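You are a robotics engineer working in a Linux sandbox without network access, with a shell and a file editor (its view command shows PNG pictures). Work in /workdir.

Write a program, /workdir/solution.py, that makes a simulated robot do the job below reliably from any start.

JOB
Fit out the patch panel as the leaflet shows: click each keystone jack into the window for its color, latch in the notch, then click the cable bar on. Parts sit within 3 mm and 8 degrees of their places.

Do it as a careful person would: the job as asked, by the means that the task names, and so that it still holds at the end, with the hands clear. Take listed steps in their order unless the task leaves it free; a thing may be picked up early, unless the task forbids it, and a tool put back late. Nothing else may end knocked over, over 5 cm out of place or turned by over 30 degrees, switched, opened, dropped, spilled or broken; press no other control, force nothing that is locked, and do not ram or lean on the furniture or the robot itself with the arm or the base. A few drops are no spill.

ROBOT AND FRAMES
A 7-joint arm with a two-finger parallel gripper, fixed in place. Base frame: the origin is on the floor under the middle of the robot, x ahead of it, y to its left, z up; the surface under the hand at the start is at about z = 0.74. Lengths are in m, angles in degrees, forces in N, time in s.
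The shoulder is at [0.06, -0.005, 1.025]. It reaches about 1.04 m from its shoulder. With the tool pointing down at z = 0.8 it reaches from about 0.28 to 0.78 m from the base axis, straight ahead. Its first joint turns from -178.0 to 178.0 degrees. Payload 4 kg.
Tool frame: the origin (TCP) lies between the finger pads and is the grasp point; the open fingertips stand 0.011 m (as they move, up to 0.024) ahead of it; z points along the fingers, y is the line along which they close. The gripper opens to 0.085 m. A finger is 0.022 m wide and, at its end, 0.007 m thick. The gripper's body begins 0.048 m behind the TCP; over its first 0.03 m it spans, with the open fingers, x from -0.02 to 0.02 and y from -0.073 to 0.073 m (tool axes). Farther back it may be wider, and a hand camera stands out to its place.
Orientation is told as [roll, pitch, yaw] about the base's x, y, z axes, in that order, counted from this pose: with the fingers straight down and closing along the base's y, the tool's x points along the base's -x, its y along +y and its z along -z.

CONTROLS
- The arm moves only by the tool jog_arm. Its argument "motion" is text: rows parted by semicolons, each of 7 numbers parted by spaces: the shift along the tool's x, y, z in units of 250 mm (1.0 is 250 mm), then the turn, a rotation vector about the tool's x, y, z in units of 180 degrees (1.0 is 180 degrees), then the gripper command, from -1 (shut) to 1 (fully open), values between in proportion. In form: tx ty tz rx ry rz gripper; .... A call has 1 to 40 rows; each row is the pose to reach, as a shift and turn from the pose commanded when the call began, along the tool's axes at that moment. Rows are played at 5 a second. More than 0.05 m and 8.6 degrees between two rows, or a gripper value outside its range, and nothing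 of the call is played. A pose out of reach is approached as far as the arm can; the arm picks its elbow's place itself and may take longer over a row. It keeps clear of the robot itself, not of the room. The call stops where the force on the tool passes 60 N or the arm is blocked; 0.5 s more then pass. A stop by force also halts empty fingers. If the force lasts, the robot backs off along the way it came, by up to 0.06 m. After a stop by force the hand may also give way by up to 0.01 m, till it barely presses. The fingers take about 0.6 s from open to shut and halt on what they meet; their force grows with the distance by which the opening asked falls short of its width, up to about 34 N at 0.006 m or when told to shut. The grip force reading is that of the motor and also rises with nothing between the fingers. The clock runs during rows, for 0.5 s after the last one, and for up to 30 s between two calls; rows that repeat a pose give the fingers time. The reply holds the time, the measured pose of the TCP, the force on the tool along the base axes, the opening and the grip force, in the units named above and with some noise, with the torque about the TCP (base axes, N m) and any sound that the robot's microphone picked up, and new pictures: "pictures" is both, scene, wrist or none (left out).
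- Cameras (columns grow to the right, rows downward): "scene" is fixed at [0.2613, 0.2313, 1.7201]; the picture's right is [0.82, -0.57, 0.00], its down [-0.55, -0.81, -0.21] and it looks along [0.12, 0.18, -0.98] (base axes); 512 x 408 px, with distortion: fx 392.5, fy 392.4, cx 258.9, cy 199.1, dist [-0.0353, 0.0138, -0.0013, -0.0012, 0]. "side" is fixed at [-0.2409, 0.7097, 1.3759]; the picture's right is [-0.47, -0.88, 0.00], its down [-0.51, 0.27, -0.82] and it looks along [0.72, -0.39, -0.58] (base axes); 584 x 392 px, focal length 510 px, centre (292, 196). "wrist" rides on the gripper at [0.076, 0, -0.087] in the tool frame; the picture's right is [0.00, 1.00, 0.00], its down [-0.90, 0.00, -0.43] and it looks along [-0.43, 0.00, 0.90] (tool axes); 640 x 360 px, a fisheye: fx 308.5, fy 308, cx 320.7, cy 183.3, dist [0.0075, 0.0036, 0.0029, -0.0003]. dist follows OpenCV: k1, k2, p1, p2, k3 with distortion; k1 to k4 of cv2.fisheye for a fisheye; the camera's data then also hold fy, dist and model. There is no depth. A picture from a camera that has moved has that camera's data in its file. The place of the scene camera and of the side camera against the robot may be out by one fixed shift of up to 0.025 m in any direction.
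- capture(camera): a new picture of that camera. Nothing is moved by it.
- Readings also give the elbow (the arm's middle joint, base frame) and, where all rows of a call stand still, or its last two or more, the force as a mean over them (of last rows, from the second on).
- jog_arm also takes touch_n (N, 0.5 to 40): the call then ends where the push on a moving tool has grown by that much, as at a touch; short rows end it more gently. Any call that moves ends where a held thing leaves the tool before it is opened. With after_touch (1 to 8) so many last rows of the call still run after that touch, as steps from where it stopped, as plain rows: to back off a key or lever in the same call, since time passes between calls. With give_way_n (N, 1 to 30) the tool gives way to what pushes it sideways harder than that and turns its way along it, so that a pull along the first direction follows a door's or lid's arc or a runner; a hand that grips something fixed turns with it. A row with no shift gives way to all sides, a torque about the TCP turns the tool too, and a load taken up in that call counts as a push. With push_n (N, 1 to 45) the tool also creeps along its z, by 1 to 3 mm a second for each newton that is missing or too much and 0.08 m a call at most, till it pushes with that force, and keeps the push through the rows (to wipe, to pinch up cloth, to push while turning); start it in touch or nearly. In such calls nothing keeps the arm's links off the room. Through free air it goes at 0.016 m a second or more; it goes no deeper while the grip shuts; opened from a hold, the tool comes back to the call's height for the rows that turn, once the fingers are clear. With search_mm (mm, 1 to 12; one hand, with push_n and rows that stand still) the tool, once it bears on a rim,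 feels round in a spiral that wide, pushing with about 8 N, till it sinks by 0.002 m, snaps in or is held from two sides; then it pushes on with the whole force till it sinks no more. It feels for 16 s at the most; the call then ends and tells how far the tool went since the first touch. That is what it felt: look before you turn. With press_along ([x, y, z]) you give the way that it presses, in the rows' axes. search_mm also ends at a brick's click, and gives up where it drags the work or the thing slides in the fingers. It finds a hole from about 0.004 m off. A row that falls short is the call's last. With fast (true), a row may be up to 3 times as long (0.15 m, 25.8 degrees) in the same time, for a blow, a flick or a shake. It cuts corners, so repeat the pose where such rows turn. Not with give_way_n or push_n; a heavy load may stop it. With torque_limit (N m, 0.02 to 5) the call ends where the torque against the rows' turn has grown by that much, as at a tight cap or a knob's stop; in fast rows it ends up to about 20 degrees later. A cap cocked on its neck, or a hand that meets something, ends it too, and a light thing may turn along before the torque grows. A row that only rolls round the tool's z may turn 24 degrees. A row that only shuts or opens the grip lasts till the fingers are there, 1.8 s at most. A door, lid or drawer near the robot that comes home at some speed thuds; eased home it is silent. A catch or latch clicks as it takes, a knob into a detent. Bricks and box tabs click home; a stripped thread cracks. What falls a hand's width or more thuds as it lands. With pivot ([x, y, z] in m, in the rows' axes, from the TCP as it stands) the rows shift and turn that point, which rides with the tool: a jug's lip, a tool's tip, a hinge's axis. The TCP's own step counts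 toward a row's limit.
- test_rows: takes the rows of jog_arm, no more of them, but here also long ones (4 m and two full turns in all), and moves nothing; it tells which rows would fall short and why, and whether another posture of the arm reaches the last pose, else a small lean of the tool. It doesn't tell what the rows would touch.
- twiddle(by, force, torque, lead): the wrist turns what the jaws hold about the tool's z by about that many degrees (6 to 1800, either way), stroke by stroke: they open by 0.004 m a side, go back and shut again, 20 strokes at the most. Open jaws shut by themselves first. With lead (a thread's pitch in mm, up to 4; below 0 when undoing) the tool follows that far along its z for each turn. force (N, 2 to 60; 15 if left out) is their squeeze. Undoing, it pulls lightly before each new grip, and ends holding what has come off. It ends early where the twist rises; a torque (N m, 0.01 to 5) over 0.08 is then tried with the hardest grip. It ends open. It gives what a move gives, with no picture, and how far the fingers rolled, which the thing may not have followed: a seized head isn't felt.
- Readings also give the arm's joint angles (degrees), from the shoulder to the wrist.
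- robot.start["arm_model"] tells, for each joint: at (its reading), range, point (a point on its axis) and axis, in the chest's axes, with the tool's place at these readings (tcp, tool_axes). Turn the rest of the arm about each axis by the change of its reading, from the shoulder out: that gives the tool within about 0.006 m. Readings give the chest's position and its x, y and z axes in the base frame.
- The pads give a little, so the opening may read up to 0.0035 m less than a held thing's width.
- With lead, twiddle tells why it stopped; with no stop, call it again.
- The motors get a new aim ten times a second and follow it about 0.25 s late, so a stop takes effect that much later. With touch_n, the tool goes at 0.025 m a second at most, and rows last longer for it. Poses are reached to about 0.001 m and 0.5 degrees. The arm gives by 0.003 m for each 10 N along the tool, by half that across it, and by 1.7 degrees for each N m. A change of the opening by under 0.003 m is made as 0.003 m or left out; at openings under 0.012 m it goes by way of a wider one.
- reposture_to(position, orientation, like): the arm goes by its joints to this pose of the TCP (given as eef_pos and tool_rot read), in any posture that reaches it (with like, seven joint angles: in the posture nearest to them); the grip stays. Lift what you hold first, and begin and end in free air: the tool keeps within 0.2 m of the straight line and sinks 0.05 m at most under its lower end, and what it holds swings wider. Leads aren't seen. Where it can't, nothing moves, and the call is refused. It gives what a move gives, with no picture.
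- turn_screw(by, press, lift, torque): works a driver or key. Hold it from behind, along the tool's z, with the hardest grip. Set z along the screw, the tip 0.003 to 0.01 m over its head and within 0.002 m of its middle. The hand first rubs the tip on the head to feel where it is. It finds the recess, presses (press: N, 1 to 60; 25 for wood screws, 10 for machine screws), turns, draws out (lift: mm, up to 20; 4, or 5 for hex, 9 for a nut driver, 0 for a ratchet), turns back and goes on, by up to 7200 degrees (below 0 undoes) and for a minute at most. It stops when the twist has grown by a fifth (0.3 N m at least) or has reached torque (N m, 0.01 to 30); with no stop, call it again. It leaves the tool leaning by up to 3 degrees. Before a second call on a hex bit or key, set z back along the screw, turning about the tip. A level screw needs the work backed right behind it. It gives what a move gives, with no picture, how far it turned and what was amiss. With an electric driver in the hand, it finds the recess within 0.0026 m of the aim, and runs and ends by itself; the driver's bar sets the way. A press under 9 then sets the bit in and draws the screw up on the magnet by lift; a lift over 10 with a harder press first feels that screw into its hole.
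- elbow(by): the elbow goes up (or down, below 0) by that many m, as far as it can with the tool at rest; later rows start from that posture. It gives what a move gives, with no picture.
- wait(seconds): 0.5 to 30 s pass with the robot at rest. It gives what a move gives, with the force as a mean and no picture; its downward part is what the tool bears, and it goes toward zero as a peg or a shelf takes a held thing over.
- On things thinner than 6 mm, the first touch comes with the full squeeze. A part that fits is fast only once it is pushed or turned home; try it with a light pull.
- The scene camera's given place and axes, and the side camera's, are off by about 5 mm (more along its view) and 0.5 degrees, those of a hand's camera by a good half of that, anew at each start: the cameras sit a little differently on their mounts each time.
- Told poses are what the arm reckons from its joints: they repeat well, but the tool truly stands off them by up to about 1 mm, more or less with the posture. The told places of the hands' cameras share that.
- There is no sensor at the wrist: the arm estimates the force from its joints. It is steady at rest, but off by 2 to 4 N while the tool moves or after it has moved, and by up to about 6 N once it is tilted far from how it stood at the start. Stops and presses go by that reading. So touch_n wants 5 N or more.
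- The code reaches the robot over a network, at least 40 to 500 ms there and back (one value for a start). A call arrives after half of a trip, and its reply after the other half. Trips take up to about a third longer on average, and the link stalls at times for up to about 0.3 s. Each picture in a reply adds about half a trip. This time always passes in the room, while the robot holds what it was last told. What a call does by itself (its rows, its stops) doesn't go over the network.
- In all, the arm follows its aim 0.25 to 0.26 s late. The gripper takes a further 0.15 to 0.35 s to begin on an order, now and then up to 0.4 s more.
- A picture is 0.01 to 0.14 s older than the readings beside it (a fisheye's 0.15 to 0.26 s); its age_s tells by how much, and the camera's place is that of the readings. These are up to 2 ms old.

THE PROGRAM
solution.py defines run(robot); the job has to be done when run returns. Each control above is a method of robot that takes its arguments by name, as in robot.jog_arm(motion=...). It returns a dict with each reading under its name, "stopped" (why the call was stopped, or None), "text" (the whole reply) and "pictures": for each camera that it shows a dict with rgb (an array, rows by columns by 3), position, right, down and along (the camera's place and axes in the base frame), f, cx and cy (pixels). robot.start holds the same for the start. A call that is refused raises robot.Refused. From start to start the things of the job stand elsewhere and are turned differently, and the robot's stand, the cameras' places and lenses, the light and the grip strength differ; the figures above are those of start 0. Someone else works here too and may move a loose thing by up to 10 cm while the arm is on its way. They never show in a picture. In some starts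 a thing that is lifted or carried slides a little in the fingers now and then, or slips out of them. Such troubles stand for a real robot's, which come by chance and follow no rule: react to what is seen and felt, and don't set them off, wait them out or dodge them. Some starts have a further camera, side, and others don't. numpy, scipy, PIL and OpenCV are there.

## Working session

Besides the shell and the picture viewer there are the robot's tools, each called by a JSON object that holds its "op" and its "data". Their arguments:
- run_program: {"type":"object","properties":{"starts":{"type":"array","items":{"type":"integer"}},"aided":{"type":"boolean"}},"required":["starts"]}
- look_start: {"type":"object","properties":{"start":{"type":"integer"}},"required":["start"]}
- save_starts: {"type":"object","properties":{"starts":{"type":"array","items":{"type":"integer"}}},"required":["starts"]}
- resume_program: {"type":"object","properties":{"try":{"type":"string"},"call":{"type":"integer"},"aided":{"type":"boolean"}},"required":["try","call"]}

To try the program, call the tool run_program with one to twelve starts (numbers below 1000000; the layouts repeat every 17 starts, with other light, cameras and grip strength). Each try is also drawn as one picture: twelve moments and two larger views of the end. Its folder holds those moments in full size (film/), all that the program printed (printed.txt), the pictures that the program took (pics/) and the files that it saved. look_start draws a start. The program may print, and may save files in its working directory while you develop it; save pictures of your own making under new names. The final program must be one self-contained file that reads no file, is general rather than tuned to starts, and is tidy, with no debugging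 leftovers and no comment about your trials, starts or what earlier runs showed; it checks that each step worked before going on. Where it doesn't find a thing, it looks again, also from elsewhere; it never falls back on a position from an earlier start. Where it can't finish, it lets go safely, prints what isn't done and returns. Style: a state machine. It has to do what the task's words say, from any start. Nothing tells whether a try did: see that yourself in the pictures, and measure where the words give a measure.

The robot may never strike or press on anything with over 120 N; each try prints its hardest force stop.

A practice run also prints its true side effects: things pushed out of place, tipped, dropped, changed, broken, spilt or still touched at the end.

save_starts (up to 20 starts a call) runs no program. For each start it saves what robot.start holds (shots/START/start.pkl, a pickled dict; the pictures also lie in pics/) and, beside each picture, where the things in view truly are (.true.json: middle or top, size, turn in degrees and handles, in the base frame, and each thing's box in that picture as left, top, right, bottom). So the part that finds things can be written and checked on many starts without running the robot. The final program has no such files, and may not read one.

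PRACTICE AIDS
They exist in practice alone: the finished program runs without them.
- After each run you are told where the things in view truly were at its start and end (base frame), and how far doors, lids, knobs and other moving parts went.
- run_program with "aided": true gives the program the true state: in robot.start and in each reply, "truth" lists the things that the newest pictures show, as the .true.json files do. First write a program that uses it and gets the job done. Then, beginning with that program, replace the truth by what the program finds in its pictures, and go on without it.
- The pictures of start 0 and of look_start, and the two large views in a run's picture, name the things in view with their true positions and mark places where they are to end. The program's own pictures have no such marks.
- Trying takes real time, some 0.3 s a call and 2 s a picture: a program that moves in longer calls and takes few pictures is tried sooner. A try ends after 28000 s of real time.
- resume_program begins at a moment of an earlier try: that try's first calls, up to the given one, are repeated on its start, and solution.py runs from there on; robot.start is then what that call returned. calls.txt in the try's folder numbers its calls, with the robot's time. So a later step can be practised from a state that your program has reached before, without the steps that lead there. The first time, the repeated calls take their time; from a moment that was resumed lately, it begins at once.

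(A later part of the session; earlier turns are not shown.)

```bash
cd /workdir/dev; cat s3_jack.py s4_bar.py
```

```text
# ---------------------------------------------------------------------------------------------
# Fitting a part's pose to pictures
# ---------------------------------------------------------------------------------------------

# Chroma of the plastics, counted from that of the blue board, so that the camera's cast drops out.
TINTS = {"blue": (-0.27, 0.51), "orange": (0.77, -0.82), "green": (-0.70, -0.77), "white": (0.14, -0.13),
         "red": (1.14, -0.13), "yellow": (0.29, -1.43), "purple": (0.56, 0.57), "pink": (0.63, 0.10)}
GREY_TINT = np.array([0.09, -0.10])

# Stages of a fit: the probes' distance from an edge, and the picture's blur in pixels.
COARSE, MEDIUM, FINE = (2 * MM, 2.5), (1 * MM, 1.3), (0.55 * MM, 0.6)


def likeness(name, tint):
    """From 0 to 1: how much a tint is that of the named jack."""
    if name == "white":
        return np.exp(-np.sum((tint - TINTS[name]) ** 2, -1) / 0.012)
    own, seen = np.subtract(TINTS[name], GREY_TINT), tint - GREY_TINT
    start = 0.3 if name == "blue" else 0.2
    return ramp(seen @ own / (own @ own), start, start + 0.45) * ramp(angle_between(seen, own), 24, 13)


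@functools.lru_cache(maxsize=None)
def box_edges(is_bar):
    """Points along the edges of the jack or of the bar's rail, and the edges' directions."""
    boxes, spacing = (RAIL[None], 2.5 * MM) if is_bar else (JACK, 1.6 * MM)
    points, directions = [], []
    for box, axis, first, second in itertools.product(boxes, range(3), (0, 1), (0, 1)):
        along, across, other = np.roll(np.eye(3), -axis, 0)
        count = round((box[1] - box[0])[axis] / spacing)
        line = np.interp((np.arange(count) + 0.5) / count, (0, 1), box[:, axis])
        line = line[:, None] * along + box[first] * across + box[second] * other
        filled = sum(box_distance(boxes, line + 0.05 * MM * (a * across + b * other)) < 0
                     for a, b in itertools.product((-1, 1), repeat=2))
        points += list(line[filled % 2 == 1])
        directions += [along] * np.sum(filled % 2 == 1)
    return np.array(points), np.array(directions)


def leg_edges(eye):
    """Points on the outlines of the bar's legs as seen from `eye`, and the outlines' directions."""
    points, directions = [], []
    for x in (-PIN_X, PIN_X):
        facing = unit((eye - x * EX) * (1, 1, 0))
        side = np.cross(EZ, facing)
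        for sign, z in itertools.product((-1, 1), np.arange(1, 34, 3) * MM):
            points.append(x * EX + sign * LEG_RADIUS * side + z * EZ)
            directions.append(EZ)
        for angle in np.radians(np.arange(-75, 76 if eye[2] > 0 else 270, 10)):
            spoke = facing * np.cos(angle) + side * np.sin(angle)
            points.append(x * EX + LEG_RADIUS * spoke)
            directions.append(np.cross(EZ, spoke))
    return np.array(points), np.array(directions)


@functools.lru_cache(maxsize=None)
def dark_marks(is_bar):
    """Pairs of points on a part: one on a dark mark, the other beside it."""
    if is_bar:
        pairs = [((x + 2 * a, 1.1 * b, 44), (x + 4 * a, 3 * b, 44))
                 for x in WINDOW_X / MM for a, b in ((1, 0), (-1, 0), (0, 1), (0, -1))]
    else:
        port = [((x, 3.2 * side - 0.4, 0), (x, 4.8 * side - 0.4, 0)) for x in range(-4, 5, 2) for side in (-1, 1)]
        port += [((4.8 * side, y, 0), (6.4 * side, y, 0)) for y in (-3, -1.3, 0.5, 2.2) for side in (-1, 1)]
        slots = [((x, y, z), (x, y + 1.6 * side, z)) for x in (-8.2, 8.2) for y in (-6.1, -2.47, 1.16, 4.8)
                 for z, side in ((23.4, 1), (24.6, -1), (25.8, 1), (27, -1))]
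        tab = [((x, y, 15), (x, y, 12.5)) for x, y in ((-2, 11.5), (0, 11.5), (2, 11.5), (-3, 9.3), (-3, 10.6),
                                                       (3, 9.3), (3, 10.6))]
        pairs = port + slots + tab
    return np.array(pairs) * MM


@functools.lru_cache(maxsize=4096)
def probes(is_bar, eye, up, reach):
    """Pairs of points to compare in a picture taken from `eye` (part frame): first across edges, then at marks.

    Also returns for each edge whether its first point alone (1) or its second alone (-1) lies inside the outline.
    The bar's upright faces mirror the table, so of its rail only the face that looks `up` is used.
    """
    eye, boxes = np.array(eye), BAR_SHAPE if is_bar else JACK
    points, directions = box_edges(is_bar)
    seen = ~blocked(boxes, points, eye - points)
    if is_bar:
        legs, leg_directions = leg_edges(eye)
        seen = np.r_[seen & (points @ up > (RAIL @ up).max() - 0.1 * MM), ~blocked(RAIL[None], legs, eye - legs)]
        points, directions = np.concatenate([points, legs]), np.concatenate([directions, leg_directions])
    points, directions = points[seen], directions[seen]
    across = np.cross(directions, unit(eye - points))
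    keep = np.linalg.norm(across, axis=1) > np.arange(len(points)) * 0.618 % 1
    pairs = points[keep, None] + unit(across[keep])[:, None] * np.array([[1], [-1]]) * reach
    inside = ray_miss(boxes, eye, unit(pairs - eye)) < 0.05 * MM
    marks = dark_marks(is_bar)
    marks = marks[~blocked(boxes, marks[:, 1], eye - marks[:, 1])]
    return np.concatenate([pairs, marks]), inside[:, 0] * 1.0 - inside[:, 1]


class Evidence:
    """Scores poses of one part against pictures: edges where it has edges, its colour inside, its marks dark."""

    def __init__(self, name, views, bench, place):
        self.name, self.views, self.chroma = name, views, bench.chroma
        self.layers = []
        for view in views:
            colour = 0 * view.clear if name == BAR else likeness(name, chroma(blur(view.rgb, 0.5)) - bench.chroma)
            eye, rays = view.camera[:3, 3], view.own_rays[2::4, 2::4] @ view.camera[:3, :3].T
            points = eye + rays * (np.linalg.norm(place - eye) - 8 * MM)
            covered = bench.hidden(eye, points.reshape(-1, 3), name).reshape(rays.shape[:2])
            covered = cv2.resize(np.float32(covered), view.clear.shape[::-1]) > 0.5
            image, usable = np.dstack([view.rgb, colour]), np.where(covered | (view.clear == 0), np.nan, 1)[..., None]
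            self.layers.append({stage: np.float32(blur(image, stage[1]) * usable) for stage in (COARSE, MEDIUM, FINE)})
        self.random = np.random.default_rng(0)

    def votes(self, poses, stage):
        """For each view, what each probe says of each of a stack of poses that are turned much alike; NaN if hidden."""
        cell = 10 * stage[0]
        up = tuple(np.round(poses[0, 2, :3] / np.abs(poses[0, 2, :3]).max() * 0.51)) if self.name == BAR else None
        for view, layers in zip(self.views, self.layers):
            eye = apply(inverse(poses[0]), view.camera[:3, 3])
            pairs, inside = probes(self.name == BAR, tuple(np.round(eye / cell) * cell), up, stage[0])
            values = sample(layers[stage], view.project(apply(poses, pairs.reshape(-1, 3))), outside=np.nan)
            step, count = values[:, ::2] - values[:, 1::2], len(inside)
            light = (values[:, ::2, :3] + values[:, 1::2, :3]) @ np.ones(3, np.float32) + 60
            contrast = np.sqrt(step[:, :count, :3] ** 2 @ np.ones(3, np.float32)) / light[:, :count]
            darker = -(step[:, count:, :3] @ np.ones(3, np.float32)) / light[:, count:]
            yield np.hstack([contrast / (contrast + 0.03) - 0.35 + step[:, :count, 3] * inside,
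                             darker / (np.abs(darker) + 0.08) * 1.5 - 0.2])

    def score(self, poses, stage):
        return sum(np.nansum(votes, 1) for votes in self.votes(poses, stage)) / len(self.views) / 100

    def agreement(self, part):
        """The mean vote for a pose in each view that shows enough of it: about 0.5 if right, below 0 if nothing is there."""
        return [np.nanmean(votes) for votes in self.votes(part[None], FINE) if np.isfinite(votes).sum() > 30]

    def confirms(self, part):
        votes = self.agreement(part)
        return bool(votes) and min(votes) > (0.05 if self.name == BAR else 0.18)

    def improve(self, part, stage, spread, rounds, bonus=None):
        """Climb from a pose by rounds of random steps, of `spread` along and about the part's own axes."""
        pivot = pose(own_middle(self.name))
        for _ in range(rounds):
            steps = self.random.normal(size=(24, 6)) * spread
            steps = np.concatenate([np.zeros((1, 6)), steps, -steps])
            poses = part @ pivot @ step_pose(steps) @ inverse(pivot)
            scores = self.score(poses, stage) + (bonus(poses) if bonus else 0)
            part = part @ pivot @ step_pose(steps[np.argsort(-scores)[:6]].mean(0)) @ inverse(pivot)
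        return float((self.score(part[None], stage) + (bonus(part[None]) if bonus else 0))[0]), part

    def narrow(self, guesses, spread, counts, bonus=None):
        """Refine guesses (score, pose) stage by stage, keeping so many of them at each; returns them best first."""
        stages = ((COARSE, 1, 5), (MEDIUM, 0.5, 6), (FINE, 0.25, 5), (FINE, 0.1, 8))
        for count, (stage, share, rounds) in zip(counts, stages):
            if count:
                guesses = [self.improve(part, stage, spread * share, rounds, bonus) for _, part in ranked(guesses)[:count]]
        return ranked(guesses)

    def follow(self, part, normal):
        """The score and pose of a part that may have slid and turned a little, in a plane with that normal."""
        middle, normal = own_middle(self.name), np.abs(normal @ part[:3, :3])
        spread = np.r_[(1 - 0.9 * normal) * MM, normal * (0.006 if self.name == BAR else 0.06)]

        def staying(poses):
            shift = (apply(inverse(part) @ poses, middle[None])[:, 0] - middle) / MM
            return -0.003 * np.sum(shift ** 2 * (1 + 20 * normal), -1) - 0.001 * turn_between(part, poses)

        guesses = [self.improve(part, COARSE, 1.5 * spread, 6, staying), (0, part)]
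        return self.narrow(guesses, spread, (0, 2, 2, 1), staying)[0]

    def colour(self, part):
        """The name of the plastic that the views show where a jack would be."""
        points = apply(part, JACK_MIDDLE + surface_points(boxes_mm((-4, 4, -4, 4, -7, 7)), 3 * MM))
        tints = [chroma(sample(view.rgb, view.project(points))[view.sees(points)]) for view in self.views]
        tint = np.median(np.concatenate(tints + [np.zeros((1, 2))]), axis=0) - self.chroma
        if np.linalg.norm(tint - TINTS["white"]) < 0.16:
            return "white"
        return min((name for name in COLOURS if name != "white"),
                   key=lambda name: angle_between(tint - GREY_TINT, TINTS[name] - GREY_TINT))


def ranked(guesses):
    return sorted(guesses, key=lambda guess: -guess[0])


JACK_SPREAD = np.array([MM, MM, MM, 0.1, 0.1, 0.1])


def fit_jack(evidence, place, bench):
    """The score and pose of a jack that rests near a place, on any of its faces or aslant."""
    corners = surface_points(JACK, 1.0)
    faces = [turn(EY, 90 + slant) @ turn(EZ, 180 * side) for slant in (-22, 0, 22) for side in (0, 1)]
    faces += [turn(EX, angle) for angle in (0, 90, 180, -105)]
    shifts = step_pose([(x * MM, y * MM, 0, 0, 0, 0) for x in range(-6, 7, 3) for y in range(-6, 7, 3)])
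    guesses = []
    for face in faces:
        found = []
        for angle in range(0, 360, 15):
            parts = shifts @ pose(place) @ turn(EZ, angle) @ face @ pose(-JACK_MIDDLE)
            parts[:, 2, 3] -= bench.height(apply(parts, corners))
            scores = evidence.score(parts, COARSE)
            found.append((scores.max(), parts[scores.argmax()]))
        guesses += [guess for i, guess in enumerate(found) if guess[0] >= max(found[i - 1][0], found[(i + 1) % 24][0])]
    guesses = evidence.narrow(guesses, JACK_SPREAD, (24, 12, 4))
    body = pose((0, -0.7 * MM, 14.2 * MM))
    twins = [(0, guesses[0][1] @ body @ turn(EY, end) @ turn(EZ, side) @ inverse(body))
             for end in (0, 180) for side in (0, 90, 180, 270)]
    return evidence.narrow(guesses + evidence.narrow(twins[1:], JACK_SPREAD, (0, 7, 3)), JACK_SPREAD, (0, 0, 2, 1))[0]


BAR_SPREAD = np.array([1.5 * MM, 1.2 * MM, 1.2 * MM, 0.08, 0.008, 0.008])


def fit_bar(evidence, rough_poses, bench):
    """The score and pose of the bar at rest, grown from rough poses that may also be rolled."""
    pivot, outline = pose(RAIL.mean(0)), surface_points(BAR_SHAPE, 16 * MM)

    def height(poses):
        return bench.height(apply(poses, outline))

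    def resting(poses):
        return -0.06 * np.maximum(np.abs(height(poses)) / MM - 0.7, 0)

    guesses = [rough @ pivot @ turn(EX, roll) @ inverse(pivot) @ pose((0, 0, 0.02)) @ turn(axis, pitch) @ pose((0, 0, -0.02))
               for rough in rough_poses for roll in (-24, -12, 0, 12, 24) for pitch in (-2, 0, 2)
               for axis in [rough[:3, :3].T @ np.cross(EZ, rough[:3, 0])]]
    guesses = [shifted(guess, -EZ * height(guess)) for guess in guesses]
    guesses = [(evidence.score(guess[None], COARSE)[0], guess) for guess in guesses]
    return evidence.narrow(guesses, BAR_SPREAD, (14, 8, 4, 1), resting)[0]


# ---------------------------------------------------------------------------------------------
# Surveying the table
# ---------------------------------------------------------------------------------------------

def board_chroma(views, panel):
    grid = Map(panel, (-0.29, 0.29), (-0.13, 0.1), BOARD_TOP, 5 * MM)
    return np.median(chroma(np.concatenate([rgb[seen] for rgb, seen in map(grid.lay_out, views)])), axis=0)


def overhead(views, bench, names, z=-3 * MM, with_bar=True):
    """A map of the table at a height, and for each colour how much the views show of it there.

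    Only what stands out from its surroundings counts as white; so do the bar and the leaflet's edges.
    """
    grid = Map(bench.panel, (-0.48, 0.48), (-0.24, 0.36), z, 2 * MM)
    sums, weights = np.zeros((2, len(names), *grid.points.shape[:2]))
    for view in views:
        rgb, seen = grid.lay_out(view)
        rays = unit(grid.points - view.camera[:3, 3])
        weight = cv2.erode(np.float32(seen), np.ones((7, 7))) * ramp(-rays[..., 2], 0.4, 0.8)
        tint = chroma(blur(rgb, 0.7)) - bench.chroma

        def beside(boxes, frame):
            return ray_miss(boxes, apply(inverse(frame), view.camera[:3, 3]), rays @ frame[:3, :3]) > 3 * MM

        if with_bar and BAR in bench.parts:
            weight *= beside(BAR_SHAPE, bench.parts[BAR])
        for i, name in enumerate(names):
            layer = likeness(name, tint)
            if name == "white":
                usual = cv2.medianBlur(np.uint8(rgb), 29)
                odd = ramp(np.linalg.norm(rgb - usual, axis=-1) / (usual.mean(-1) + 20), 0.1, 0.35)
                layer = layer * odd * beside(PANEL, bench.panel)
            sums[i] += weight * layer
            weights[i] += weight
    return grid, dict(zip(names, sums / (weights + 0.15)))


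def spot_bar(views, bench):
    """Rough poses that the bar may have: lying on its side or standing."""
    def lying(x, y):
        shape = rectangle(x, y, 0.118, 0.006) | rectangle(np.abs(x) - PIN_X, y + 0.022, 0.007, 0.018)
        return [patch(shape) - patch(rectangle(x, y + 0.012, 0.135, 0.034) & ~shape)]

    def straight_rail(x, y):
        rail = rectangle(x, y, 0.118, 0.0075)
        return [patch(rail) - patch(rectangle(x, y, 0.14, 0.02) & ~rail)]

    found = []
    for height, stencil, span, roll in ((7.5 * MM, lying, 360, -90), (39.5 * MM, straight_rail, 180, 0)):
        grid, layers = overhead(views, bench, ["white"], BOARD_TOP + height + 4 * MM, with_bar=False)
        layer, kept = layers["white"] * ~bench.on_leaflet(grid.points), []
        for _, place in grid.match([layer], stencil, 0.146, np.arange(0, span, 2)):
            if len(kept) < 2 and all(turn_between(place, other) > 8 for other in kept):
                kept.append(place)
        found += [shifted(place, -4 * MM * EZ) @ turn(EX, roll) @ pose(-RAIL.mean(0)) for place in kept]
    return found


def spot_leaflet(views, bench):
    """The middle of the leaflet's foot behind the board, with x along it, or None."""
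    def stencil(x, y):
        foot = rectangle(x, y, LEAFLET_WIDTH / 2, 0.003)
        return [patch(foot) - patch(rectangle(x, y + 0.016, LEAFLET_WIDTH / 2, 0.01))
                - 0.2 * patch(rectangle(x, y, LEAFLET_WIDTH / 2 + 0.04, 0.003) & ~foot)]

    grid, layers = overhead(views, bench, ["white"], TABLE_TOP + 2 * MM, with_bar=False)
    behind = grid.local[..., 1] > BOARD[0, 1, 1] + 0.015
    score, foot = grid.match([layers["white"] * behind], stencil, 0.26, np.arange(-40, 41, 1.5))[0]
    return foot if score > 0.22 else None


def spot_jacks(views, bench, names):
    """For each name, the places where the views show a patch of that colour, likeliest first."""
    grid, layers = overhead(views, bench, names)
    free = ~bench.on_leaflet(grid.points) * ramp(grid.local[..., 1], -0.24, -0.19)
    places = {}
    for name, layer in layers.items():
        blob = blur(layer * free, 3) - 0.6 * blur(layer * free, 10)
        peaks = np.argwhere((blob == cv2.dilate(blob, np.ones((15, 15)))) & (blob > (0.07 if name == "white" else 0.15)))
        places[name] = [grid.points[row, column] for row, column in sorted(peaks, key=lambda at: -blob[tuple(at)])]
    return places
```

```bash
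cd /workdir/dev; cat s5_bench.py s6_plan.py
```

```text
# ---------------------------------------------------------------------------------------------
# Room to move
# ---------------------------------------------------------------------------------------------

# The hand may come this much closer to what it works on top of than to things beside it.
FLOOR_SLACK = 2.5 * MM
BALL = unit(surface_points(boxes_mm((-1, 1, -1, 1, -1, 1)), 0.4 * MM)) * (18 * MM, 18 * MM, 13 * MM)


@functools.lru_cache(maxsize=None)
def skin(name):
    return surface_points(shape_of(name), 5 * MM)


@functools.lru_cache(maxsize=None)
def skin_of_panel():
    points = surface_points(PANEL, 5 * MM)
    return points[points[:, 2] > -MM]


@functools.lru_cache(maxsize=None)
def hand_outline(opening_mm):
    """The hand's boxes, its body's grown for safety, and their corners."""
    boxes = np.concatenate([finger_boxes(opening_mm), grown(HAND_BODY, 4 * MM)])
    return boxes, surface_points(boxes, 1.0)


def hides(name, part, eye, points, margin):
    """Which points a part at that pose hides from `eye`, or nearly so."""
    local = apply(inverse(part), points)
    return blocked(grown(shape_of(name), margin), local, apply(inverse(part), eye) - local)


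class Bench:
    """What is known of the work place, and how much room it leaves to the hand."""

    def __init__(self, panel):
        self.panel = panel
        self.chroma = None
        self.leaflet = None
        self.loose = {}
        self.glimpsed = {}
        self.seated = []
        rim = surface_points(boxes_mm((-300, 300, -140, 110, -11, -11)), 6 * MM)
        rim = rim[box_distance(BOARD, rim * (1, 1, 0) + EZ * BOARD[0, :, 2].mean()) > -MM]
        self.fixed = np.concatenate([rim, skin_of_panel()]) - EZ * FLOOR_SLACK

    @property
    def parts(self):
        return self.loose | {name: self.seat(name) for name in self.seated}

    def seat(self, name):
        """The pose in which a part belongs."""
        return self.panel if name == BAR else self.panel @ pose((WINDOW_X[COLOURS.index(name)], 0, -JACK_SEAT_DEPTH))

    def local(self, points):
        return apply(inverse(self.panel), points)

    def floor(self, points):
        """The height of the panel, the board or the table under points."""
        flat, height = self.local(points)[..., :2], TABLE_TOP
        for low, high in (BOARD[0], PANEL[0]):
            height = np.where(((flat > low[:2]) & (flat < high[:2])).all(-1), high[2], height)
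        return self.panel[2, 3] + height

    def height(self, points):
        """How far the lowest of the points is above its floor."""
        return (points[..., 2] - self.floor(points)).min(-1)

    def rested(self, name, part):
        return shifted(part, -EZ * self.height(apply(part, skin(name))))

    def place_of(self, name):
        return apply(self.loose[name], own_middle(name)) if name in self.loose else self.glimpsed.get(name)

    def points_of(self, name):
        """Points on a part; a jack that was only glimpsed counts as a ball round its place."""
        parts = self.parts
        if name in parts:
            return apply(parts[name], skin(name))
        return self.glimpsed[name] + BALL if name in self.glimpsed else np.zeros((0, 3))

    def loose_points(self, without=None):
        return np.concatenate([self.points_of(name) for name in COLOURS + (BAR,) if name != without])

    def on_leaflet(self, points):
        if self.leaflet is None:
            return np.zeros(points.shape[:-1], bool)
        local = apply(inverse(self.leaflet), points)
        return (np.abs(local[..., 0]) < LEAFLET_WIDTH / 2 + 0.06) & (local[..., 1] > -0.009)

    def obstacles(self, without=None):
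        """Points on all that the hand might hit. Until the leaflet is found, all room behind the board counts as taken."""
        foot, half = self.leaflet, LEAFLET_WIDTH / 2 + 0.03
        if foot is None:
            foot, half = self.panel @ pose((0, BOARD[0, 1, 1] + 0.04, TABLE_TOP)), 0.5
        x, z = np.meshgrid(np.arange(-half, half, 0.015), np.arange(0, 0.29, 0.013))
        wall = np.stack([x, 0.5 * z - 0.008, z], -1).reshape(-1, 3)
        return np.concatenate([apply(self.panel, self.fixed), apply(foot, wall), self.loose_points(without)])

    def room(self, tools, opening, without=None, held=None):
        """The least gap of the hand at the tool poses, and of the part `without` if held in it at that pose."""
        boxes, corners = hand_outline(round(opening / MM))
        if held is not None:
            corners = np.concatenate([corners, apply(held, skin(without))])
        points, least = self.obstacles(without), 0.1
        for tool in tools:
            outer = apply(tool, corners)
            least = min(least, self.height(outer) + FLOOR_SLACK)
            near = points[points[:, 2] > outer[:, 2].min() - 0.03]
            near = apply(inverse(tool), near)
            near = near[(np.abs(near[:, :2]) < 0.15).all(1)]
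            if len(near):
                least = min(least, box_distance(boxes, near).min())
                if held is not None:
                    least = min(least, box_distance(shape_of(without), apply(inverse(held), near)).min())
        return least

    def hidden(self, eye, points, without=None, margin=1.5 * MM):
        """Which points other parts hide from `eye`, or nearly so."""
        covered = np.zeros(len(points), bool)
        for name, part in self.parts.items():
            if name != without:
                covered |= hides(name, part, eye, points, margin)
        return covered

    def route(self, start, goal, opening, last_joint, name=None, held=None):
        """A way from start to goal, raised as far as it takes to pass over everything."""
        for lift in (0, 0.015, 0.04, 0.07, 0.11, 0.16):
            level = min(start[2, 3], goal[2, 3]) + lift
            up, over = (shifted(end, EZ * max(level - end[2, 3], 0)) for end in (start, goal))
            across = [within_reach(tool) for tool in [up] + sweep(up, over, last_joint)]
            if self.room(across, opening, name, held) > (12 * MM if lift else 20 * MM):
                break
        return straight(start, across[0]) + across[1:] + straight(across[-1], goal)

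    def viewpoints(self, tool, eye, target, distance, count, slant, opening=FULL_OPENING, without=None):
        """Tool poses from which the hand's camera sees the target from different sides, in a handy order."""
        tools = np.array([turn(EZ, bearing) @ turn(EY, lean) @ turn(EZ, twist - bearing) @ TOOL_DOWN
                          for lean, bearings in ((0, 1), (14, 8), (28, 8))
                          for bearing in np.arange(bearings) * 45 for twist in range(0, 360, 20)])
        sight = (tools @ eye)[:, :3, 2]
        tools[:, :3, 3] = target - sight * distance - (tools @ eye)[:, :3, 3]
        cost = 2 * strain(tools) + np.abs(angle_between(sight, -EZ) - slant) / 40
        cost += np.abs(posture(tools)[3] - posture(tool)[3]) / 500
        chosen, apart = [], np.ones((2, len(tools)))
        nearest = np.linalg.norm(self.loose_points(without) - target, axis=1).min(initial=1)
        margin = np.clip(nearest / 2 - 4 * MM, 0, 10 * MM)
        while len(chosen) < count and np.isfinite(cost).any():
            best = np.argmin(cost - 1.6 * apart[0] - 0.5 * apart[1])
            cost[best] = np.inf
            covered = without and self.hidden((tools[best] @ eye)[:3, 3], target[None], without, margin)[0]
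            if not covered and self.room(tools[best][None], opening) > 12 * MM:
                chosen.append(tools[best])
                apart = np.minimum(apart, [angle_between(sight, sight[best]) / 55, turn_between(tools[best], tools) / 90])
        chosen.sort(key=lambda view: posture(view)[3])
        nearer_first = not chosen or abs(posture(chosen[0])[3] - posture(tool)[3]) < abs(posture(chosen[-1])[3] - posture(tool)[3])
        return chosen if nearer_first else chosen[::-1]


# ---------------------------------------------------------------------------------------------
# Choosing the grip and where to take a part
# ---------------------------------------------------------------------------------------------

# hold: the tool's pose in the part's frame; width: what the fingers close on; use: what the grip is good for.
Grip = collections.namedtuple("Grip", "hold width use cost")
# action: seat, roll or move; start, goal: the part's poses when it is taken and let go; way: the tool's poses in a roll.
Step = collections.namedtuple("Step", "action grip start goal way", defaults=[None])

FINGER_PLAY = 11 * MM
APPROACH = 45 * MM
CLEARANCE = 2.5 * MM
MOST_TILT, MOST_STRAIN, DETOUR = 63, 1.7, 1.3
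JACK_RESTS = [np.eye(4), turn(EY, 90), turn(EY, -90), turn(EX, 90), turn(EX, -104)]
BAR_RESTS = [np.eye(4), turn(EX, 93)]
FOOT_EDGE = pose((0, -LEG_RADIUS, 0))


def grip_pair(tip_mm, backward, closing, width_mm, use, cost=0.0):
    """Both grips with the fingertips at a point, the hand `backward` from there, closing along a line."""
    z = -np.asarray(backward)
    return [Grip(pose(np.multiply(tip_mm, MM) - z * TIP, np.column_stack([np.cross(y, z), y, z])),
                 width_mm * MM, use, cost) for y in (closing, -closing)]


def leaning(start, toward, degrees):
    return start * np.cos(np.radians(degrees)) + toward * np.sin(np.radians(degrees))


def clears_floor(grip):
    """Whether the hand stays above the floor with the part standing in this grip."""
    return apply(grip.hold, hand_outline(round((grip.width + FINGER_PLAY) / MM))[1])[:, 2].min() > MM


@functools.lru_cache(maxsize=None)
def grips_of(is_bar):
    """The grips on a jack, which keep the pads off its latch, or on the bar, whose y points up while it lies."""
    grips = []
    if is_bar:
        for x, lean in ((0, 0), (-20, 0), (20, 0), (0, -18), (0, 18), (0, -32), (0, 32)):
            cost = abs(x) / 50 + abs(lean) / 100
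            grips += grip_pair((x, 0, 33), leaning(EZ, EX, lean), EY, 11.6, "move" if cost else "seat", cost)
            for askew in (0, -10, 10):
                back = leaning(leaning(EY, EZ, askew), EX, lean)
                grips += grip_pair((x, 0, 39.5) - 6 * back, back, leaning(EZ, -EY, askew), 12, "move", cost + abs(askew) / 25)
        for x in (-PIN_X / MM, PIN_X / MM):
            grips += filter(clears_floor, grip_pair((x, -1, 14), leaning(EZ, EY, 61), EX, 14.8, "roll"))
        return grips
    grips += grip_pair((0, -0.7, 17.7), EZ, EY, 17.3, "seat")
    grips += grip_pair((0, -0.7, 15), EZ, EX, 16.4, "move", 0.1)
    for side in (-1, 1):
        for lean, x, z in ((35, 0.2, 19.8), (45, 0.9, 20.4), (55, 1.7, 20.7), (70, -2, 28), (90, -5, 28.5),
                           (110, -2.5, 31.2), (128, 0.3, 34)):
            back = leaning(EZ, side * EX, lean)
            grips += grip_pair((side * x, -0.7, z), back, EY, 17.3, "stand", min(abs(lean - 45) / 60, 0.3))
        for lean in (35, 45, 54, 61, 75, 90, 110, 130):
            back = leaning(EZ, side * EY, lean)
            grips += grip_pair((0, -0.7, 15) - back, back, EX, 16.4, "stand", min(abs(lean - 45) / 60, 0.2))
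    grips = [grip if clears_floor(grip) else grip._replace(use="move") for grip in grips]
    for angle in range(0, 360, 18):
        back = leaning(EX, EY, angle)
        grips += grip_pair((0, -0.7, 14.1) - 1.5 * back, back, EZ, 28.3, "move", 0.15)
    return grips


def tilt(tools):
    return angle_between(tools[..., :3, 2], -EZ)


def is_upright(part):
    return angle_between(part[:3, 2], EZ) < 15


def levelled(part):
    """The pose with the part's x made level and its z upright."""
    return pose(part[:3, 3]) @ turn(EZ, np.degrees(np.arctan2(part[1, 0], part[0, 0])))


def squared(name, part):
    """The pose to plan with: a part that stands is plumb, and a lying bar is rolled about its rail till it lies flat."""
    if name != BAR and not is_upright(part):
        return part
    middle = pose(own_middle(name))
    part = part @ turn(EZ, 180) if name == BAR and part[2, 1] < -0.5 else part
    rest = BAR_RESTS[0] if is_upright(part) else BAR_RESTS[1]
    return levelled(part @ middle) @ rest @ inverse(middle)


def backed_off(tool, length=APPROACH):
    return tool @ pose((0, 0, -length))


class Planner:
    """Finds the next step for a part: into its seat if it stands, else toward standing on a free spot."""

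    def __init__(self, bench, arm, name):
        self.bench, self.arm, self.name = bench, arm, name
        self.part, self.grips = squared(name, bench.loose[name]), grips_of(name == BAR)
        self.others = cKDTree(np.concatenate([bench.loose_points(name), apply(bench.panel, skin_of_panel())])[:, :2])

    def next_step(self):
        return self.direct_step(self.part) or self.moving_step()

    def free(self, tool, grip, clearance=CLEARANCE):
        """Whether the open fingers can come to a tool pose and leave it."""
        way = [backed_off(tool, length) for length in np.linspace(0, APPROACH, 4)]
        return self.bench.room(way, grip.width + FINGER_PLAY, self.name) > clearance

    def picks(self, part, uses):
        """The grips that can be taken on the part at a pose, each as much shallower as the floor asks."""
        found = []
        for grip in self.grips:
            tool = part @ grip.hold
            if grip.use in uses and tilt(tool) < MOST_TILT and abs(tool[2, 1]) < 0.6 and strain(tool) < MOST_STRAIN:
                pads = surface_points(finger_boxes(round((grip.width + FINGER_PLAY / 2) / MM))[:2], 4 * MM)
                back = max(1.4 * MM - self.bench.height(apply(tool, pads)), 0) / -tool[2, 2]
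                grip = grip._replace(hold=backed_off(grip.hold, back), cost=grip.cost + strain(tool) + back / (20 * MM))
                if back < (7 if self.name == BAR else 3.5) * MM and self.free(part @ grip.hold, grip):
                    found.append(grip)
        return found

    def reachable(self, step):
        pick, end = step.start @ step.grip.hold, step.goal @ step.grip.hold
        way = sweep(self.arm.tool, backed_off(pick), self.arm.last_joint) + straight(backed_off(pick), pick)
        way += step.way or sweep(shifted(pick, 0.03 * EZ), shifted(end, 0.03 * EZ))
        return self.arm.can_play(way + [end, backed_off(end)])

    def level(self, parts):
        """Whether the floor is of one height under and round a part at these poses; for the bar also where it is to stand."""
        around = boxes_mm((-121, 121, -2, 2, -22, 47)) if self.name == BAR else boxes_mm((-22, 22, -22, 22, -8, 36))
        return np.ptp(self.bench.floor(apply(parts, surface_points(around, 0.08))), axis=-1) < MM

    def gap(self, part):
        return self.others.query(apply(part, skin(self.name)[::3])[:, :2])[0].min()

    def direct_step(self, part, clearance=CLEARANCE):
        """A step that seats the standing part, or that rolls the lying bar onto its feet."""
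        steps = []
        if is_upright(part):
            for grip, half_turn in itertools.product(self.picks(part, ["seat"]), (0, 180) if self.name == BAR else (0,)):
                goal = self.bench.seat(self.name) @ turn(EZ, half_turn)
                spin = abs(posture(part @ grip.hold)[3] - posture(goal @ grip.hold)[3])
                steps.append((grip.cost + strain(goal @ grip.hold) + spin / 400, Step("seat", grip, part, goal)))
        elif self.name == BAR and self.level(part):
            goal = self.bench.rested(BAR, levelled(part @ FOOT_EDGE) @ inverse(FOOT_EDGE))
            rolling = np.array(straight(part @ FOOT_EDGE, goal @ FOOT_EDGE, degrees=5)) @ inverse(FOOT_EDGE)
            for grip in self.picks(part, ["roll"]):
                way = rolling @ grip.hold
                if self.gap(goal) > 4 * clearance and self.bench.room(way[::3], grip.width, BAR) > clearance:
                    steps.append((strain(way).max(), Step("roll", grip, part, goal, list(way))))
        for cost, step in sorted(steps, key=lambda item: item[0]):
            if cost < MOST_STRAIN and self.free(step.goal @ step.grip.hold, step.grip, clearance):
                if part is not self.part or self.reachable(step):
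                    return step
        return None

    def spots(self, rest):
        """Poses in which the part could rest that way on a free spot of the board."""
        rest = rest @ pose(-shape_of(self.name).mean((0, 1)))
        rest = shifted(rest, EZ * (BOARD_TOP - apply(rest, skin(self.name))[:, 2].min()))
        places = [pose((x, y, 0)) for x in np.arange(-0.27, 0.271, 0.03) for y in np.arange(-0.115, 0.09, 0.025)]
        spins = np.array([turn(EZ, angle) @ rest for angle in range(0, 360, 15)])
        goals = (self.bench.panel @ np.array(places)[:, None] @ spins).reshape(-1, 4, 4)
        goals = goals[self.level(goals)]
        gaps = self.others.query(apply(goals, surface_points(shape_of(self.name)[:3], 0.04))[..., :2])[0].min(1)
        return goals[gaps > 0.018], gaps[gaps > 0.018]

    def outlook(self, goals):
        """How awkward the step after this one would be from each of the goals."""
        costs, upright = [], is_upright(goals[0])
        for grip in self.grips:
            if grip.use == "seat" and upright:
                tools, seat = goals @ grip.hold, self.bench.seat(self.name) @ grip.hold
                costs.append(strain(tools) + strain(seat) + np.abs(posture(tools)[3] - posture(seat)[3]) / 400)
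            elif grip.use == "stand" and not upright and tilt(goals[0] @ grip.hold) < 47:
                costs.append(DETOUR + grip.cost + strain(goals @ grip.hold))
            elif grip.use == "roll" and not upright:
                rolled = [goals @ FOOT_EDGE @ turn(EX, -angle) @ inverse(FOOT_EDGE) @ grip.hold for angle in (0, 45, 93)]
                costs.append(strain(np.array(rolled)).max(0))
        return np.min(costs, axis=0)

    def can_go_on(self, goal):
        if self.name == BAR or is_upright(goal):
            return self.direct_step(goal, CLEARANCE + MM) is not None
        return bool(self.picks(goal, ["stand"]))

    def moving_step(self, only_aside=False):
        """The best step that takes the part to a free spot from which its next step can be done."""
        picks, options = self.picks(self.part, ["seat", "stand", "move"]), []
        for rest in BAR_RESTS if self.name == BAR else JACK_RESTS:
            grips = [grip for grip in picks if tilt(rest @ grip.hold) < MOST_TILT and abs((rest @ grip.hold)[2, 1]) < 0.24]
            goals, gaps = self.spots(rest) if grips else ([], [])
            if len(goals):
                cost = self.outlook(goals) + ramp(gaps, 0.045, 0.018) / 4
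                cost += 2 * ((distance(goals, self.part) < 0.04) & (turn_between(self.part, goals) < 35))
                cost += (distance(goals, self.part) + distance(goals, self.bench.seat(self.name))) / 2
                for grip in grips:
                    tools = goals @ grip.hold
                    total = cost + grip.cost + strain(tools) + turn_between(self.part @ grip.hold, tools) / 800
                    options += [(total[i], grip, goals[i]) for i in np.argsort(total)[:60] if strain(tools[i]) < 1]
        refusals = collections.Counter()
        for _, grip, goal in sorted(options, key=lambda option: option[0])[:400]:
            if refusals[id(grip)] < 3 and self.free(goal @ grip.hold, grip) and (only_aside or self.can_go_on(goal)):
                step = Step("move", grip, self.part, goal)
                if self.reachable(step):
                    return step
                refusals[id(grip)] += 1
        return None
```

```bash
cd /workdir/dev; cat s2_panel.py dbg.py ed.py off.py mk.sh; cat /tmp/tp.py; ls /workdir /workdir/runs 2>/dev/null
```

```text
# ---------------------------------------------------------------------------------------------
# Finding the board and the panel
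# ---------------------------------------------------------------------------------------------

def facing_robot(panel):
    """The panel's pose or its half turn, whichever has the notches away from the robot."""
    return panel if panel[:3, 1] @ (panel[:3, 3] - SHOULDER) > 0 else panel @ turn(EZ, 180)


def find_board(view):
    """A rough pose of the panel from the blue board in a picture of the room, or None."""
    grid = Map(np.eye(4), (-0.9, 1.1), (-1.0, 1.0), TABLE_HEIGHT + 0.008, 0.008)
    rgb, seen = grid.lay_out(view)
    seen &= np.linalg.norm(grid.local[..., :2], axis=-1) < 1.0
    if not seen.any():
        return None
    colour = chroma(blur(rgb, 0.8))
    colour -= np.median(colour[seen], axis=0)
    blue = seen & (colour[..., 1] - colour[..., 0] > 0.25) & (colour[..., 1] > 0.12)

    def stencil(x, y):
        board = rectangle(x, y, 0.3, 0.125)
        return [patch(board & ~rectangle(x, y, 0.13, 0.04)) - patch(rectangle(x, y, 0.34, 0.165) & ~board)]

    score, board = grid.match([blue], stencil, 0.38, range(0, 180, 3))[0]
    return facing_robot(board) @ pose((0, -BOARD[0, :, 1].mean(), -BOARD_TOP)) if score > 0.3 else None


def find_panel(view, rough):
    """The panel's pose to a few mm from a picture that shows all of it, or None."""
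    grid = Map(rough, (-0.3, 0.3), (-0.2, 0.2), 0, 1.5 * MM)
    rgb, seen = grid.lay_out(view)
    light = np.log(rgb.mean(-1) + 6)
    light = (light - np.median(light[seen])) * seen

    def stencil(x, y):
        plate = rectangle(x, y, 0.125, 0.022)
        label = rectangle(x, y + 0.019, 0.096, 0.003)
        windows = rectangle((x % 0.024) - 0.012, y, 0.007, 0.008) & (np.abs(x) < 0.096)
        rim = rectangle(x, y, 0.1305, 0.0275) & ~plate
        return [0.5 * patch(rim) + 0.3 * patch(label) + 0.2 * patch(windows) - patch(plate & ~label & ~windows)]

    angles = np.arange(-16, 16.1, 1.0)
    score, panel = grid.match([light], stencil, 0.135, np.r_[angles, angles + 180])[0]
    return panel if score > 0.3 else None


def panel_edges(eye):
    """Points on the panel's sharp edges as seen from `eye`, with their direction and their brighter side."""
    edges = []

    def add(start, end, bright, count):
        for share in np.linspace(0, 1, count):
            edges.append([np.add(start, np.subtract(end, start) * share) * MM, unit(np.subtract(end, start)), bright])

    def rim(outward, half):
        return (half + 0.2, -2) if eye @ outward > half * MM else (half, 0)

    y, z = rim(EY, 22.3)
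    add((-120, y, z), (120, y, z), EY, 60)
    add((-93, -15.8, 0.1), (93, -15.8, 0.1), -EY, 50)
    for sign in (-1, 1):
        y, z = rim(-EY, 22.3)
        add((sign * 99, -y, z), (sign * 122, -y, z), -EY, 10)
        x, z = rim(sign * EX, 125.2)
        add((sign * x, -19, z), (sign * x, 19, z), sign * EX, 20)
        add((sign * 96, -20, 0.1), (sign * 96, -17.5, 0.1), -sign * EX, 5)
    for middle in WINDOW_X / MM:
        sign = np.sign(eye[0] / MM - middle)
        if abs(eye[0] / MM - middle) > 25:
            add((middle + sign * 7.9, -5, -0.3), (middle + sign * 7.9, 5, -0.3), -sign * EX, 4)
    return np.array(edges).transpose(1, 0, 2)


def edge_normals(view, points, directions):
    pixels = view.project(points)
    along = unit(view.project(points + directions * MM) - pixels)
    return pixels, along[:, ::-1] * (-1, 1)


def edge_profile(image, pixels, normals, reach):
    """Offsets (px) along the normals, and the change of the image across each of them."""
    offsets = np.arange(-reach - 1, reach + 1.01, 0.5)
    values = sample(image, pixels[:, None] + normals[:, None] * offsets[:, None])
    return offsets[2:-2], values[:, 4:] - values[:, :-4]


def peak(offsets, strength):
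    """Offset and height of each row's highest value; the height is 0 where that lies at the row's end."""
    rows, best = np.arange(len(strength)), strength.argmax(1)
    inner = best.clip(1, len(offsets) - 2)
    before, top, after = (strength[rows, inner + k] for k in (-1, 0, 1))
    fine = 0.5 * (before - after) / np.minimum(before - 2 * top + after, -1e-6)
    return offsets[inner] + 0.5 * fine.clip(-1, 1), top * (inner == best)


def fit_panel(views, panel, free_mount=False, hidden=None, reaches=(6, 4, 2.5, 2)):
    """Fit the panel's pose, and on request the hand camera's mount, to its edges in the views.

    Returns the pose, the mount and the share of the edge points in view that agree with them.
    `hidden` tells for a view and points which of them are covered by parts.
    """
    mount = views[0].mount
    spread = np.r_[4 * MM, 4 * MM, 4 * MM if free_mount else 1 * MM, 0.03, [3 * MM] * 3, [0.006] * 3]
    x = np.zeros(10 if free_mount else 4)

    def unpack(x):
        value = x * spread[:len(x)]
        return panel @ step_pose(np.r_[value[:3], 0, 0, value[3]]), step_pose(value[4:]) if free_mount else mount

    def residuals(x):
        moved, eye = unpack(x)
        return np.concatenate([np.sum((view.project(apply(moved, points), view.told @ eye) - targets) * normals, 1)
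                               for view, points, normals, targets in matches] + [x])

    for reach in reaches:
        moved, eye = unpack(x)
        matches, in_view = [], 0
        for view in views:
            view.mount = eye
            points, directions, bright = panel_edges(apply(inverse(moved), view.camera[:3, 3]))
            world = apply(moved, points)
            pixels, normals = edge_normals(view, world, directions @ moved[:3, :3].T)
            normals *= np.sign(np.sum((view.project(apply(moved, points + bright * MM)) - pixels) * normals, 1))[:, None]
            offset, height = peak(*edge_profile(view.rgb.mean(-1), pixels, normals, reach))
            seen = view.sees(world) & (~hidden(view, world) if hidden else True)
            good = seen & (height > 10)
            in_view += seen.sum()
            matches.append((view, points[good], normals[good], (pixels + normals * offset[:, None])[good]))
        x = least_squares(residuals, x, loss="soft_l1", f_scale=0.4, max_nfev=12).x
    return *unpack(x), np.sum(np.abs(residuals(x)[:-len(x)]) < 1.0) / max(in_view, 30)


# ======== development only ========
import pickle as _pickle, time as _time
PRESEATED=(); SKIP_INSPECT=False
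np.set_printoptions(precision=2, suppress=True, linewidth=200)
class Recorder:
    def __init__(s, robot):
        s._r=robot; s.start=robot.start; s.Refused=robot.Refused; s.n=0; s.last=robot.start; s.tag=''; s.job=None
    def __getattr__(s,k):
        f=getattr(s._r,k)
        def g(**kw):
            r=f(**kw); s.n+=1
            if k=='capture':
                d=dict(r); d['arm']={a:b for a,b in s.last.items() if a!='pictures'}; d['tag']=s.tag
                j=s.job; d['state']=dict(bench=j.bench and dict(j.bench.__dict__,loose=dict(j.bench.loose),seated=list(j.bench.seated)),mount=j.mount,held=j.held,name=j.name,step=j.step and tuple(j.step._replace(grip=tuple(j.step.grip))))
                _pickle.dump(d,open('c%04d.pkl'%s.n,'wb'))
            elif k=='test_rows':
                if 'short by' in r['text']: log('   [%d] test:'%s.n,r['text'][:150].replace('\n',' '))
            else:
                s.last=r; o={a:b for a,b in kw.items() if a!='motion'}
                h=[l for l in r['text'].split('\n') if l.startswith('heard') or 'went since' in l or 'of reach' in l]
                if r['stopped'] or h or o:
                    j=s.job; p=np.array(r['eef_pos']); p=j.bench.local(p)*1e3 if j.bench else p
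                    log('   [%d]'%s.n,o,p,'F',r.get('mean force',r['ft_force']),'w',r['gripper_width'],(r['stopped'] or '')[:60],h)
            return r
        return g
_log=open('log.txt','w')
def log(*a): print(*a,file=_log,flush=True)
def _rel(a,b,m=np.zeros(3)): return '%s mm %s deg'%(apply(inverse(a)@b,m)*1e3-m*1e3,np.degrees(rotation_vector(inverse(a)@b)))
def _wrap(cls,name,after):
    f=getattr(cls,name)
    def g(self,*a,**k):
        r=f(self,*a,**k); after(self,r,*a,**k); return r
    g.__name__=name; setattr(cls,name,g)
_wrap(Evidence,'confirms',lambda s,r,p: log('      confirms',s.name,np.array(s.agreement(p))))
_wrap(Evidence,'follow',lambda s,r,p,n: log('      follow',s.name,_rel(p,r[1],own_middle(s.name))))
_fp=fit_panel
def fit_panel(views,panel,*a,**k):
    r=_fp(views,panel,*a,**k); log('      panel',_rel(panel,r[0]),'agree %.2f'%r[2]); return r
def run(robot):
    rec=Recorder(robot)
    if 'eef_pos' not in robot.start or 'scene' not in robot.start.get('pictures',{}):
        robot.jog_arm(motion='0 0 -.1 0 0 0 1;0 0 -.2 0 0 0 1;0 0 -.3 0 0 0 1')
        rec.start=rec.last=robot.jog_arm(motion='0 0 0 0 0 0 1',pictures='both')
    job=Job(rec); rec.job=job; t0=_time.process_time()
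    if PRESEATED:
        _i=Bench.__init__
        def init(s,p): _i(s,p); s.seated=list(PRESEATED)
        Bench.__init__=init; job.inspected=SKIP_INSPECT
    for nm in 'find_panel survey choose_part locate locate_bar plan approach pick carry roll set_down line_up enter check_seat press_home inspect recover skip_part finish'.split():
        def mk(nm):
            f=getattr(job,nm)
            def g():
                rec.tag=nm; log('%s %s  call %d clock %.0f cpu %.0f'%(nm,job.name,rec.n,rec.last['clock'],_time.process_time()-t0))
                try: r=f()
                except Setback as e: log('  SETBACK',e); raise
                if nm=='plan' and job.step:
                    s=job.step; a,b=s.start@s.grip.hold,s.goal@s.grip.hold
                    log('      step',s.action,s.grip.use,'w %.0f tilt %.0f/%.0f strain %.1f/%.1f'%(s.grip.width*1e3,tilt(a),tilt(b),strain(a),strain(b)),job.bench.local(s.start[:3,3])*1e3,'->',job.bench.local(s.goal[:3,3])*1e3)
                if nm=='pick': log('      width %.1f'%(job.arm.opening*1e3),_rel(inverse(job.step.grip.hold),job.held))
                return r
            return g
        setattr(job,nm,mk(nm))
    job.run()
    print('calls',rec.n,'clock',rec.last['clock'],'cpu %.0f'%(_time.process_time()-t0))
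def ed(f,*pairs):
    p='/workdir/dev/'+f; s=open(p).read()
    for a,b in zip(pairs[::2],pairs[1::2]):
        assert s.count(a)==1,(f,s.count(a),a[:70])
        s=s.replace(a,b)
    open(p,'w').write(s)
def between(f,a,b,new):
    p='/workdir/dev/'+f; s=open(p).read(); i=s.index(a); j=s.index(b,i) if b else len(s)
    open(p,'w').write(s[:i]+new+s[j:])
import pickle,glob,os,sys,time
for _f in ('s1_core','s2_panel','s3_jack','s4_bar','s5_bench','s6_plan'):
    if os.path.exists(f'/workdir/dev/{_f}.py'): exec(open(f'/workdir/dev/{_f}.py').read())
np.set_printoptions(precision=4,suppress=True,linewidth=160)
def loadview(f,mount=np.eye(4)):
    d=pickle.load(open(f,'rb')); a=d['arm']
    if 'wrist' not in d['pictures']: return None
    T=pose(a['eef_pos'],Rotation.from_euler('xyz',a['tool_rot'],degrees=True).as_matrix())@TOOL_DOWN
    v=View(d['pictures']['wrist'],mount,T,a['gripper_width']); v.tag=d.get('tag'); v.file=f; v.truth={t['name']:t for t in d.get('truth',[])}; v.arm=a
    return v
def loadrun(r,mount=None):
    cal=pickle.load(open(r+'/cal.pkl','rb')) if os.path.exists(r+'/cal.pkl') else dict(mount=np.eye(4),panel=None)
    vs=[loadview(f,cal['mount'] if mount is None else mount) for f in sorted(glob.glob(r+'/c0*.pkl')+glob.glob(r+'/c1*.pkl'))]
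    return [v for v in vs if v],cal
def yaw(T): return np.degrees(np.arctan2(T[1,0],T[0,0]))
def save(f,im): cv2.imwrite(f,np.clip(im,0,255).astype(np.uint8)[...,::-1] if im.ndim==3 else np.clip(im,0,255).astype(np.uint8))
def grid(ims,cols):
    ims=[i if i.ndim==3 else np.dstack([i]*3) for i in ims]
    h=max(i.shape[0] for i in ims); w=max(i.shape[1] for i in ims)
    ims=[np.pad(np.float32(i),((0,h-i.shape[0]),(0,w-i.shape[1]),(0,0))) for i in ims]
    while len(ims)%cols: ims.append(np.zeros_like(ims[0]))
    return np.vstack([np.hstack(ims[k:k+cols]) for k in range(0,len(ims),cols)])
RUNS=['/workdir/runs/014_start0']+[f'/workdir/runs/015_start{i}' for i in range(1,13)]+[f'/workdir/runs/016_start{i}' for i in range(13,17)]
def crop(v,p,r=48,s=2):
    u=v.project(p); M=np.array([[s,0,r*s-u[0]*s],[0,s,r*s-u[1]*s]],float)
    return cv2.warpAffine(v.rgb,M,(2*r*s,2*r*s),flags=cv2.INTER_CUBIC) if s!=1 else cv2.warpAffine(v.rgb,M,(2*r,2*r)),M
def boardchroma(vs,P):
    g=Map(P,(-.29,.29),(-.13,.1),BOARD_TOP,.005); bs=[]
    for v in vs[:3]:
        rgb,seen=g.lay_out(v); bs.append(np.median(chroma(rgb[seen]),0))
    return np.median(bs,0)
def overlay(v,name,T,r=40,s=3,at=None):
    im,M=crop(v,apply(T,own_middle(name)) if at is None else at,r,s); im=np.ascontiguousarray(np.clip(im,0,255).astype(np.uint8))
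    eye=apply(inverse(T),v.camera[:3,3]); pairs,ins=probes(name==BAR,tuple(eye),tuple(np.round(T[2,:3]/abs(T[2,:3]).max()*.51)),.5e-3); n=len(ins)
    for pts,col in ((pairs[:n].mean(1),(0,255,255)),(pairs[n:,0],(255,255,0))):
        for u in v.project(apply(T,pts))@M[:,:2].T+M[:,2]: cv2.circle(im,(int(round(u[0]*8)),int(round(u[1]*8))),6,col,-1,cv2.LINE_AA,3)
    return im
def label(im,t):
    cv2.putText(im,t,(2,12),0,.42,(0,0,0),3); cv2.putText(im,t,(2,12),0,.42,(255,255,255),1); return im
#!/bin/bash
# mk.sh parts... -> solution.py
cd /workdir/dev; cat "$@" > ../solution.py; python -c "import ast;ast.parse(open('/workdir/solution.py').read())"
exec(open('/workdir/dev/off.py').read())
from multiprocessing import Pool
cv2.setNumThreads(1)
BS=pickle.load(open('/workdir/dev/benches.pkl','rb'))
class FA:
    tool=pose((.4,.2,1))@TOOL_DOWN; last_joint=0
    def can_play(s,p): return True
def one(k):
    b=Bench(BS[k]['panel']); b.chroma=BS[k]['chroma']; b.leaflet=BS[k]['leaflet']; b.loose=dict(BS[k]['loose']); o=[]; t0=time.time(); tm=0
    B=b.loose[BAR]
    if B[2,1]<0: b.loose[BAR]=B@turn(EZ,180)
    for n in COLOURS+(BAR,):
        r=[]
        for i in range(5):
            t=time.time(); p=Planner(b,FA(),n); st=p.next_step(); tm=max(tm,time.time()-t)
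            if st is None: r.append('NONE(%d)'%len(p.picks(p.part,['seat','stand','move']))); break
            pk=b.loose[n]@st.grip.hold; e=st.goal@st.grip.hold
            r.append('%s%d/%d(%.1f,%.1f)'%(st.grip.use[:2],tilt(pk),tilt(e),strain(pk),strain(e)))
            if n==BAR: r.append(str(np.round(b.local(st.goal[:3,3])[:2]*1e3)))
            b.loose[n]=st.goal
            if distance(st.goal,b.seat(n))<1e-4: break
        del b.loose[n]; b.seated.append(n)
        if n==BAR or len(r)!=2 or 'NONE' in ''.join(r) or max(strain(pk),strain(e))>.6: o.append(n[:3]+':'+' '.join(r))
        elif float(r[0].split('(')[1].split(',')[0])>.7: o.append(n[:3]+':'+' '.join(r))
    return '%d %.0fs max %.1f '%(k,time.time()-t0,tm)+' | '.join(o)
if __name__=='__main__':
    for r in Pool(2).imap(one,range(17)): print(r,flush=True)
/workdir:
dev
dev_bak2
pics
runs
shots
solution.py
start0

/workdir/runs:
002_start2
003_start0
004_start0
005_start0
006_start0
007_start0
008_start0
009_start0
010_start0
011_start0
012_start0
013_start0
014_start0
015_start1
015_start10
015_start11
015_start12
015_start2
015_start3
015_start4
015_start5
015_start6
015_start7
015_start8
015_start9
016_start13
016_start14
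016_start15
016_start16
017_start0
018_start0
```

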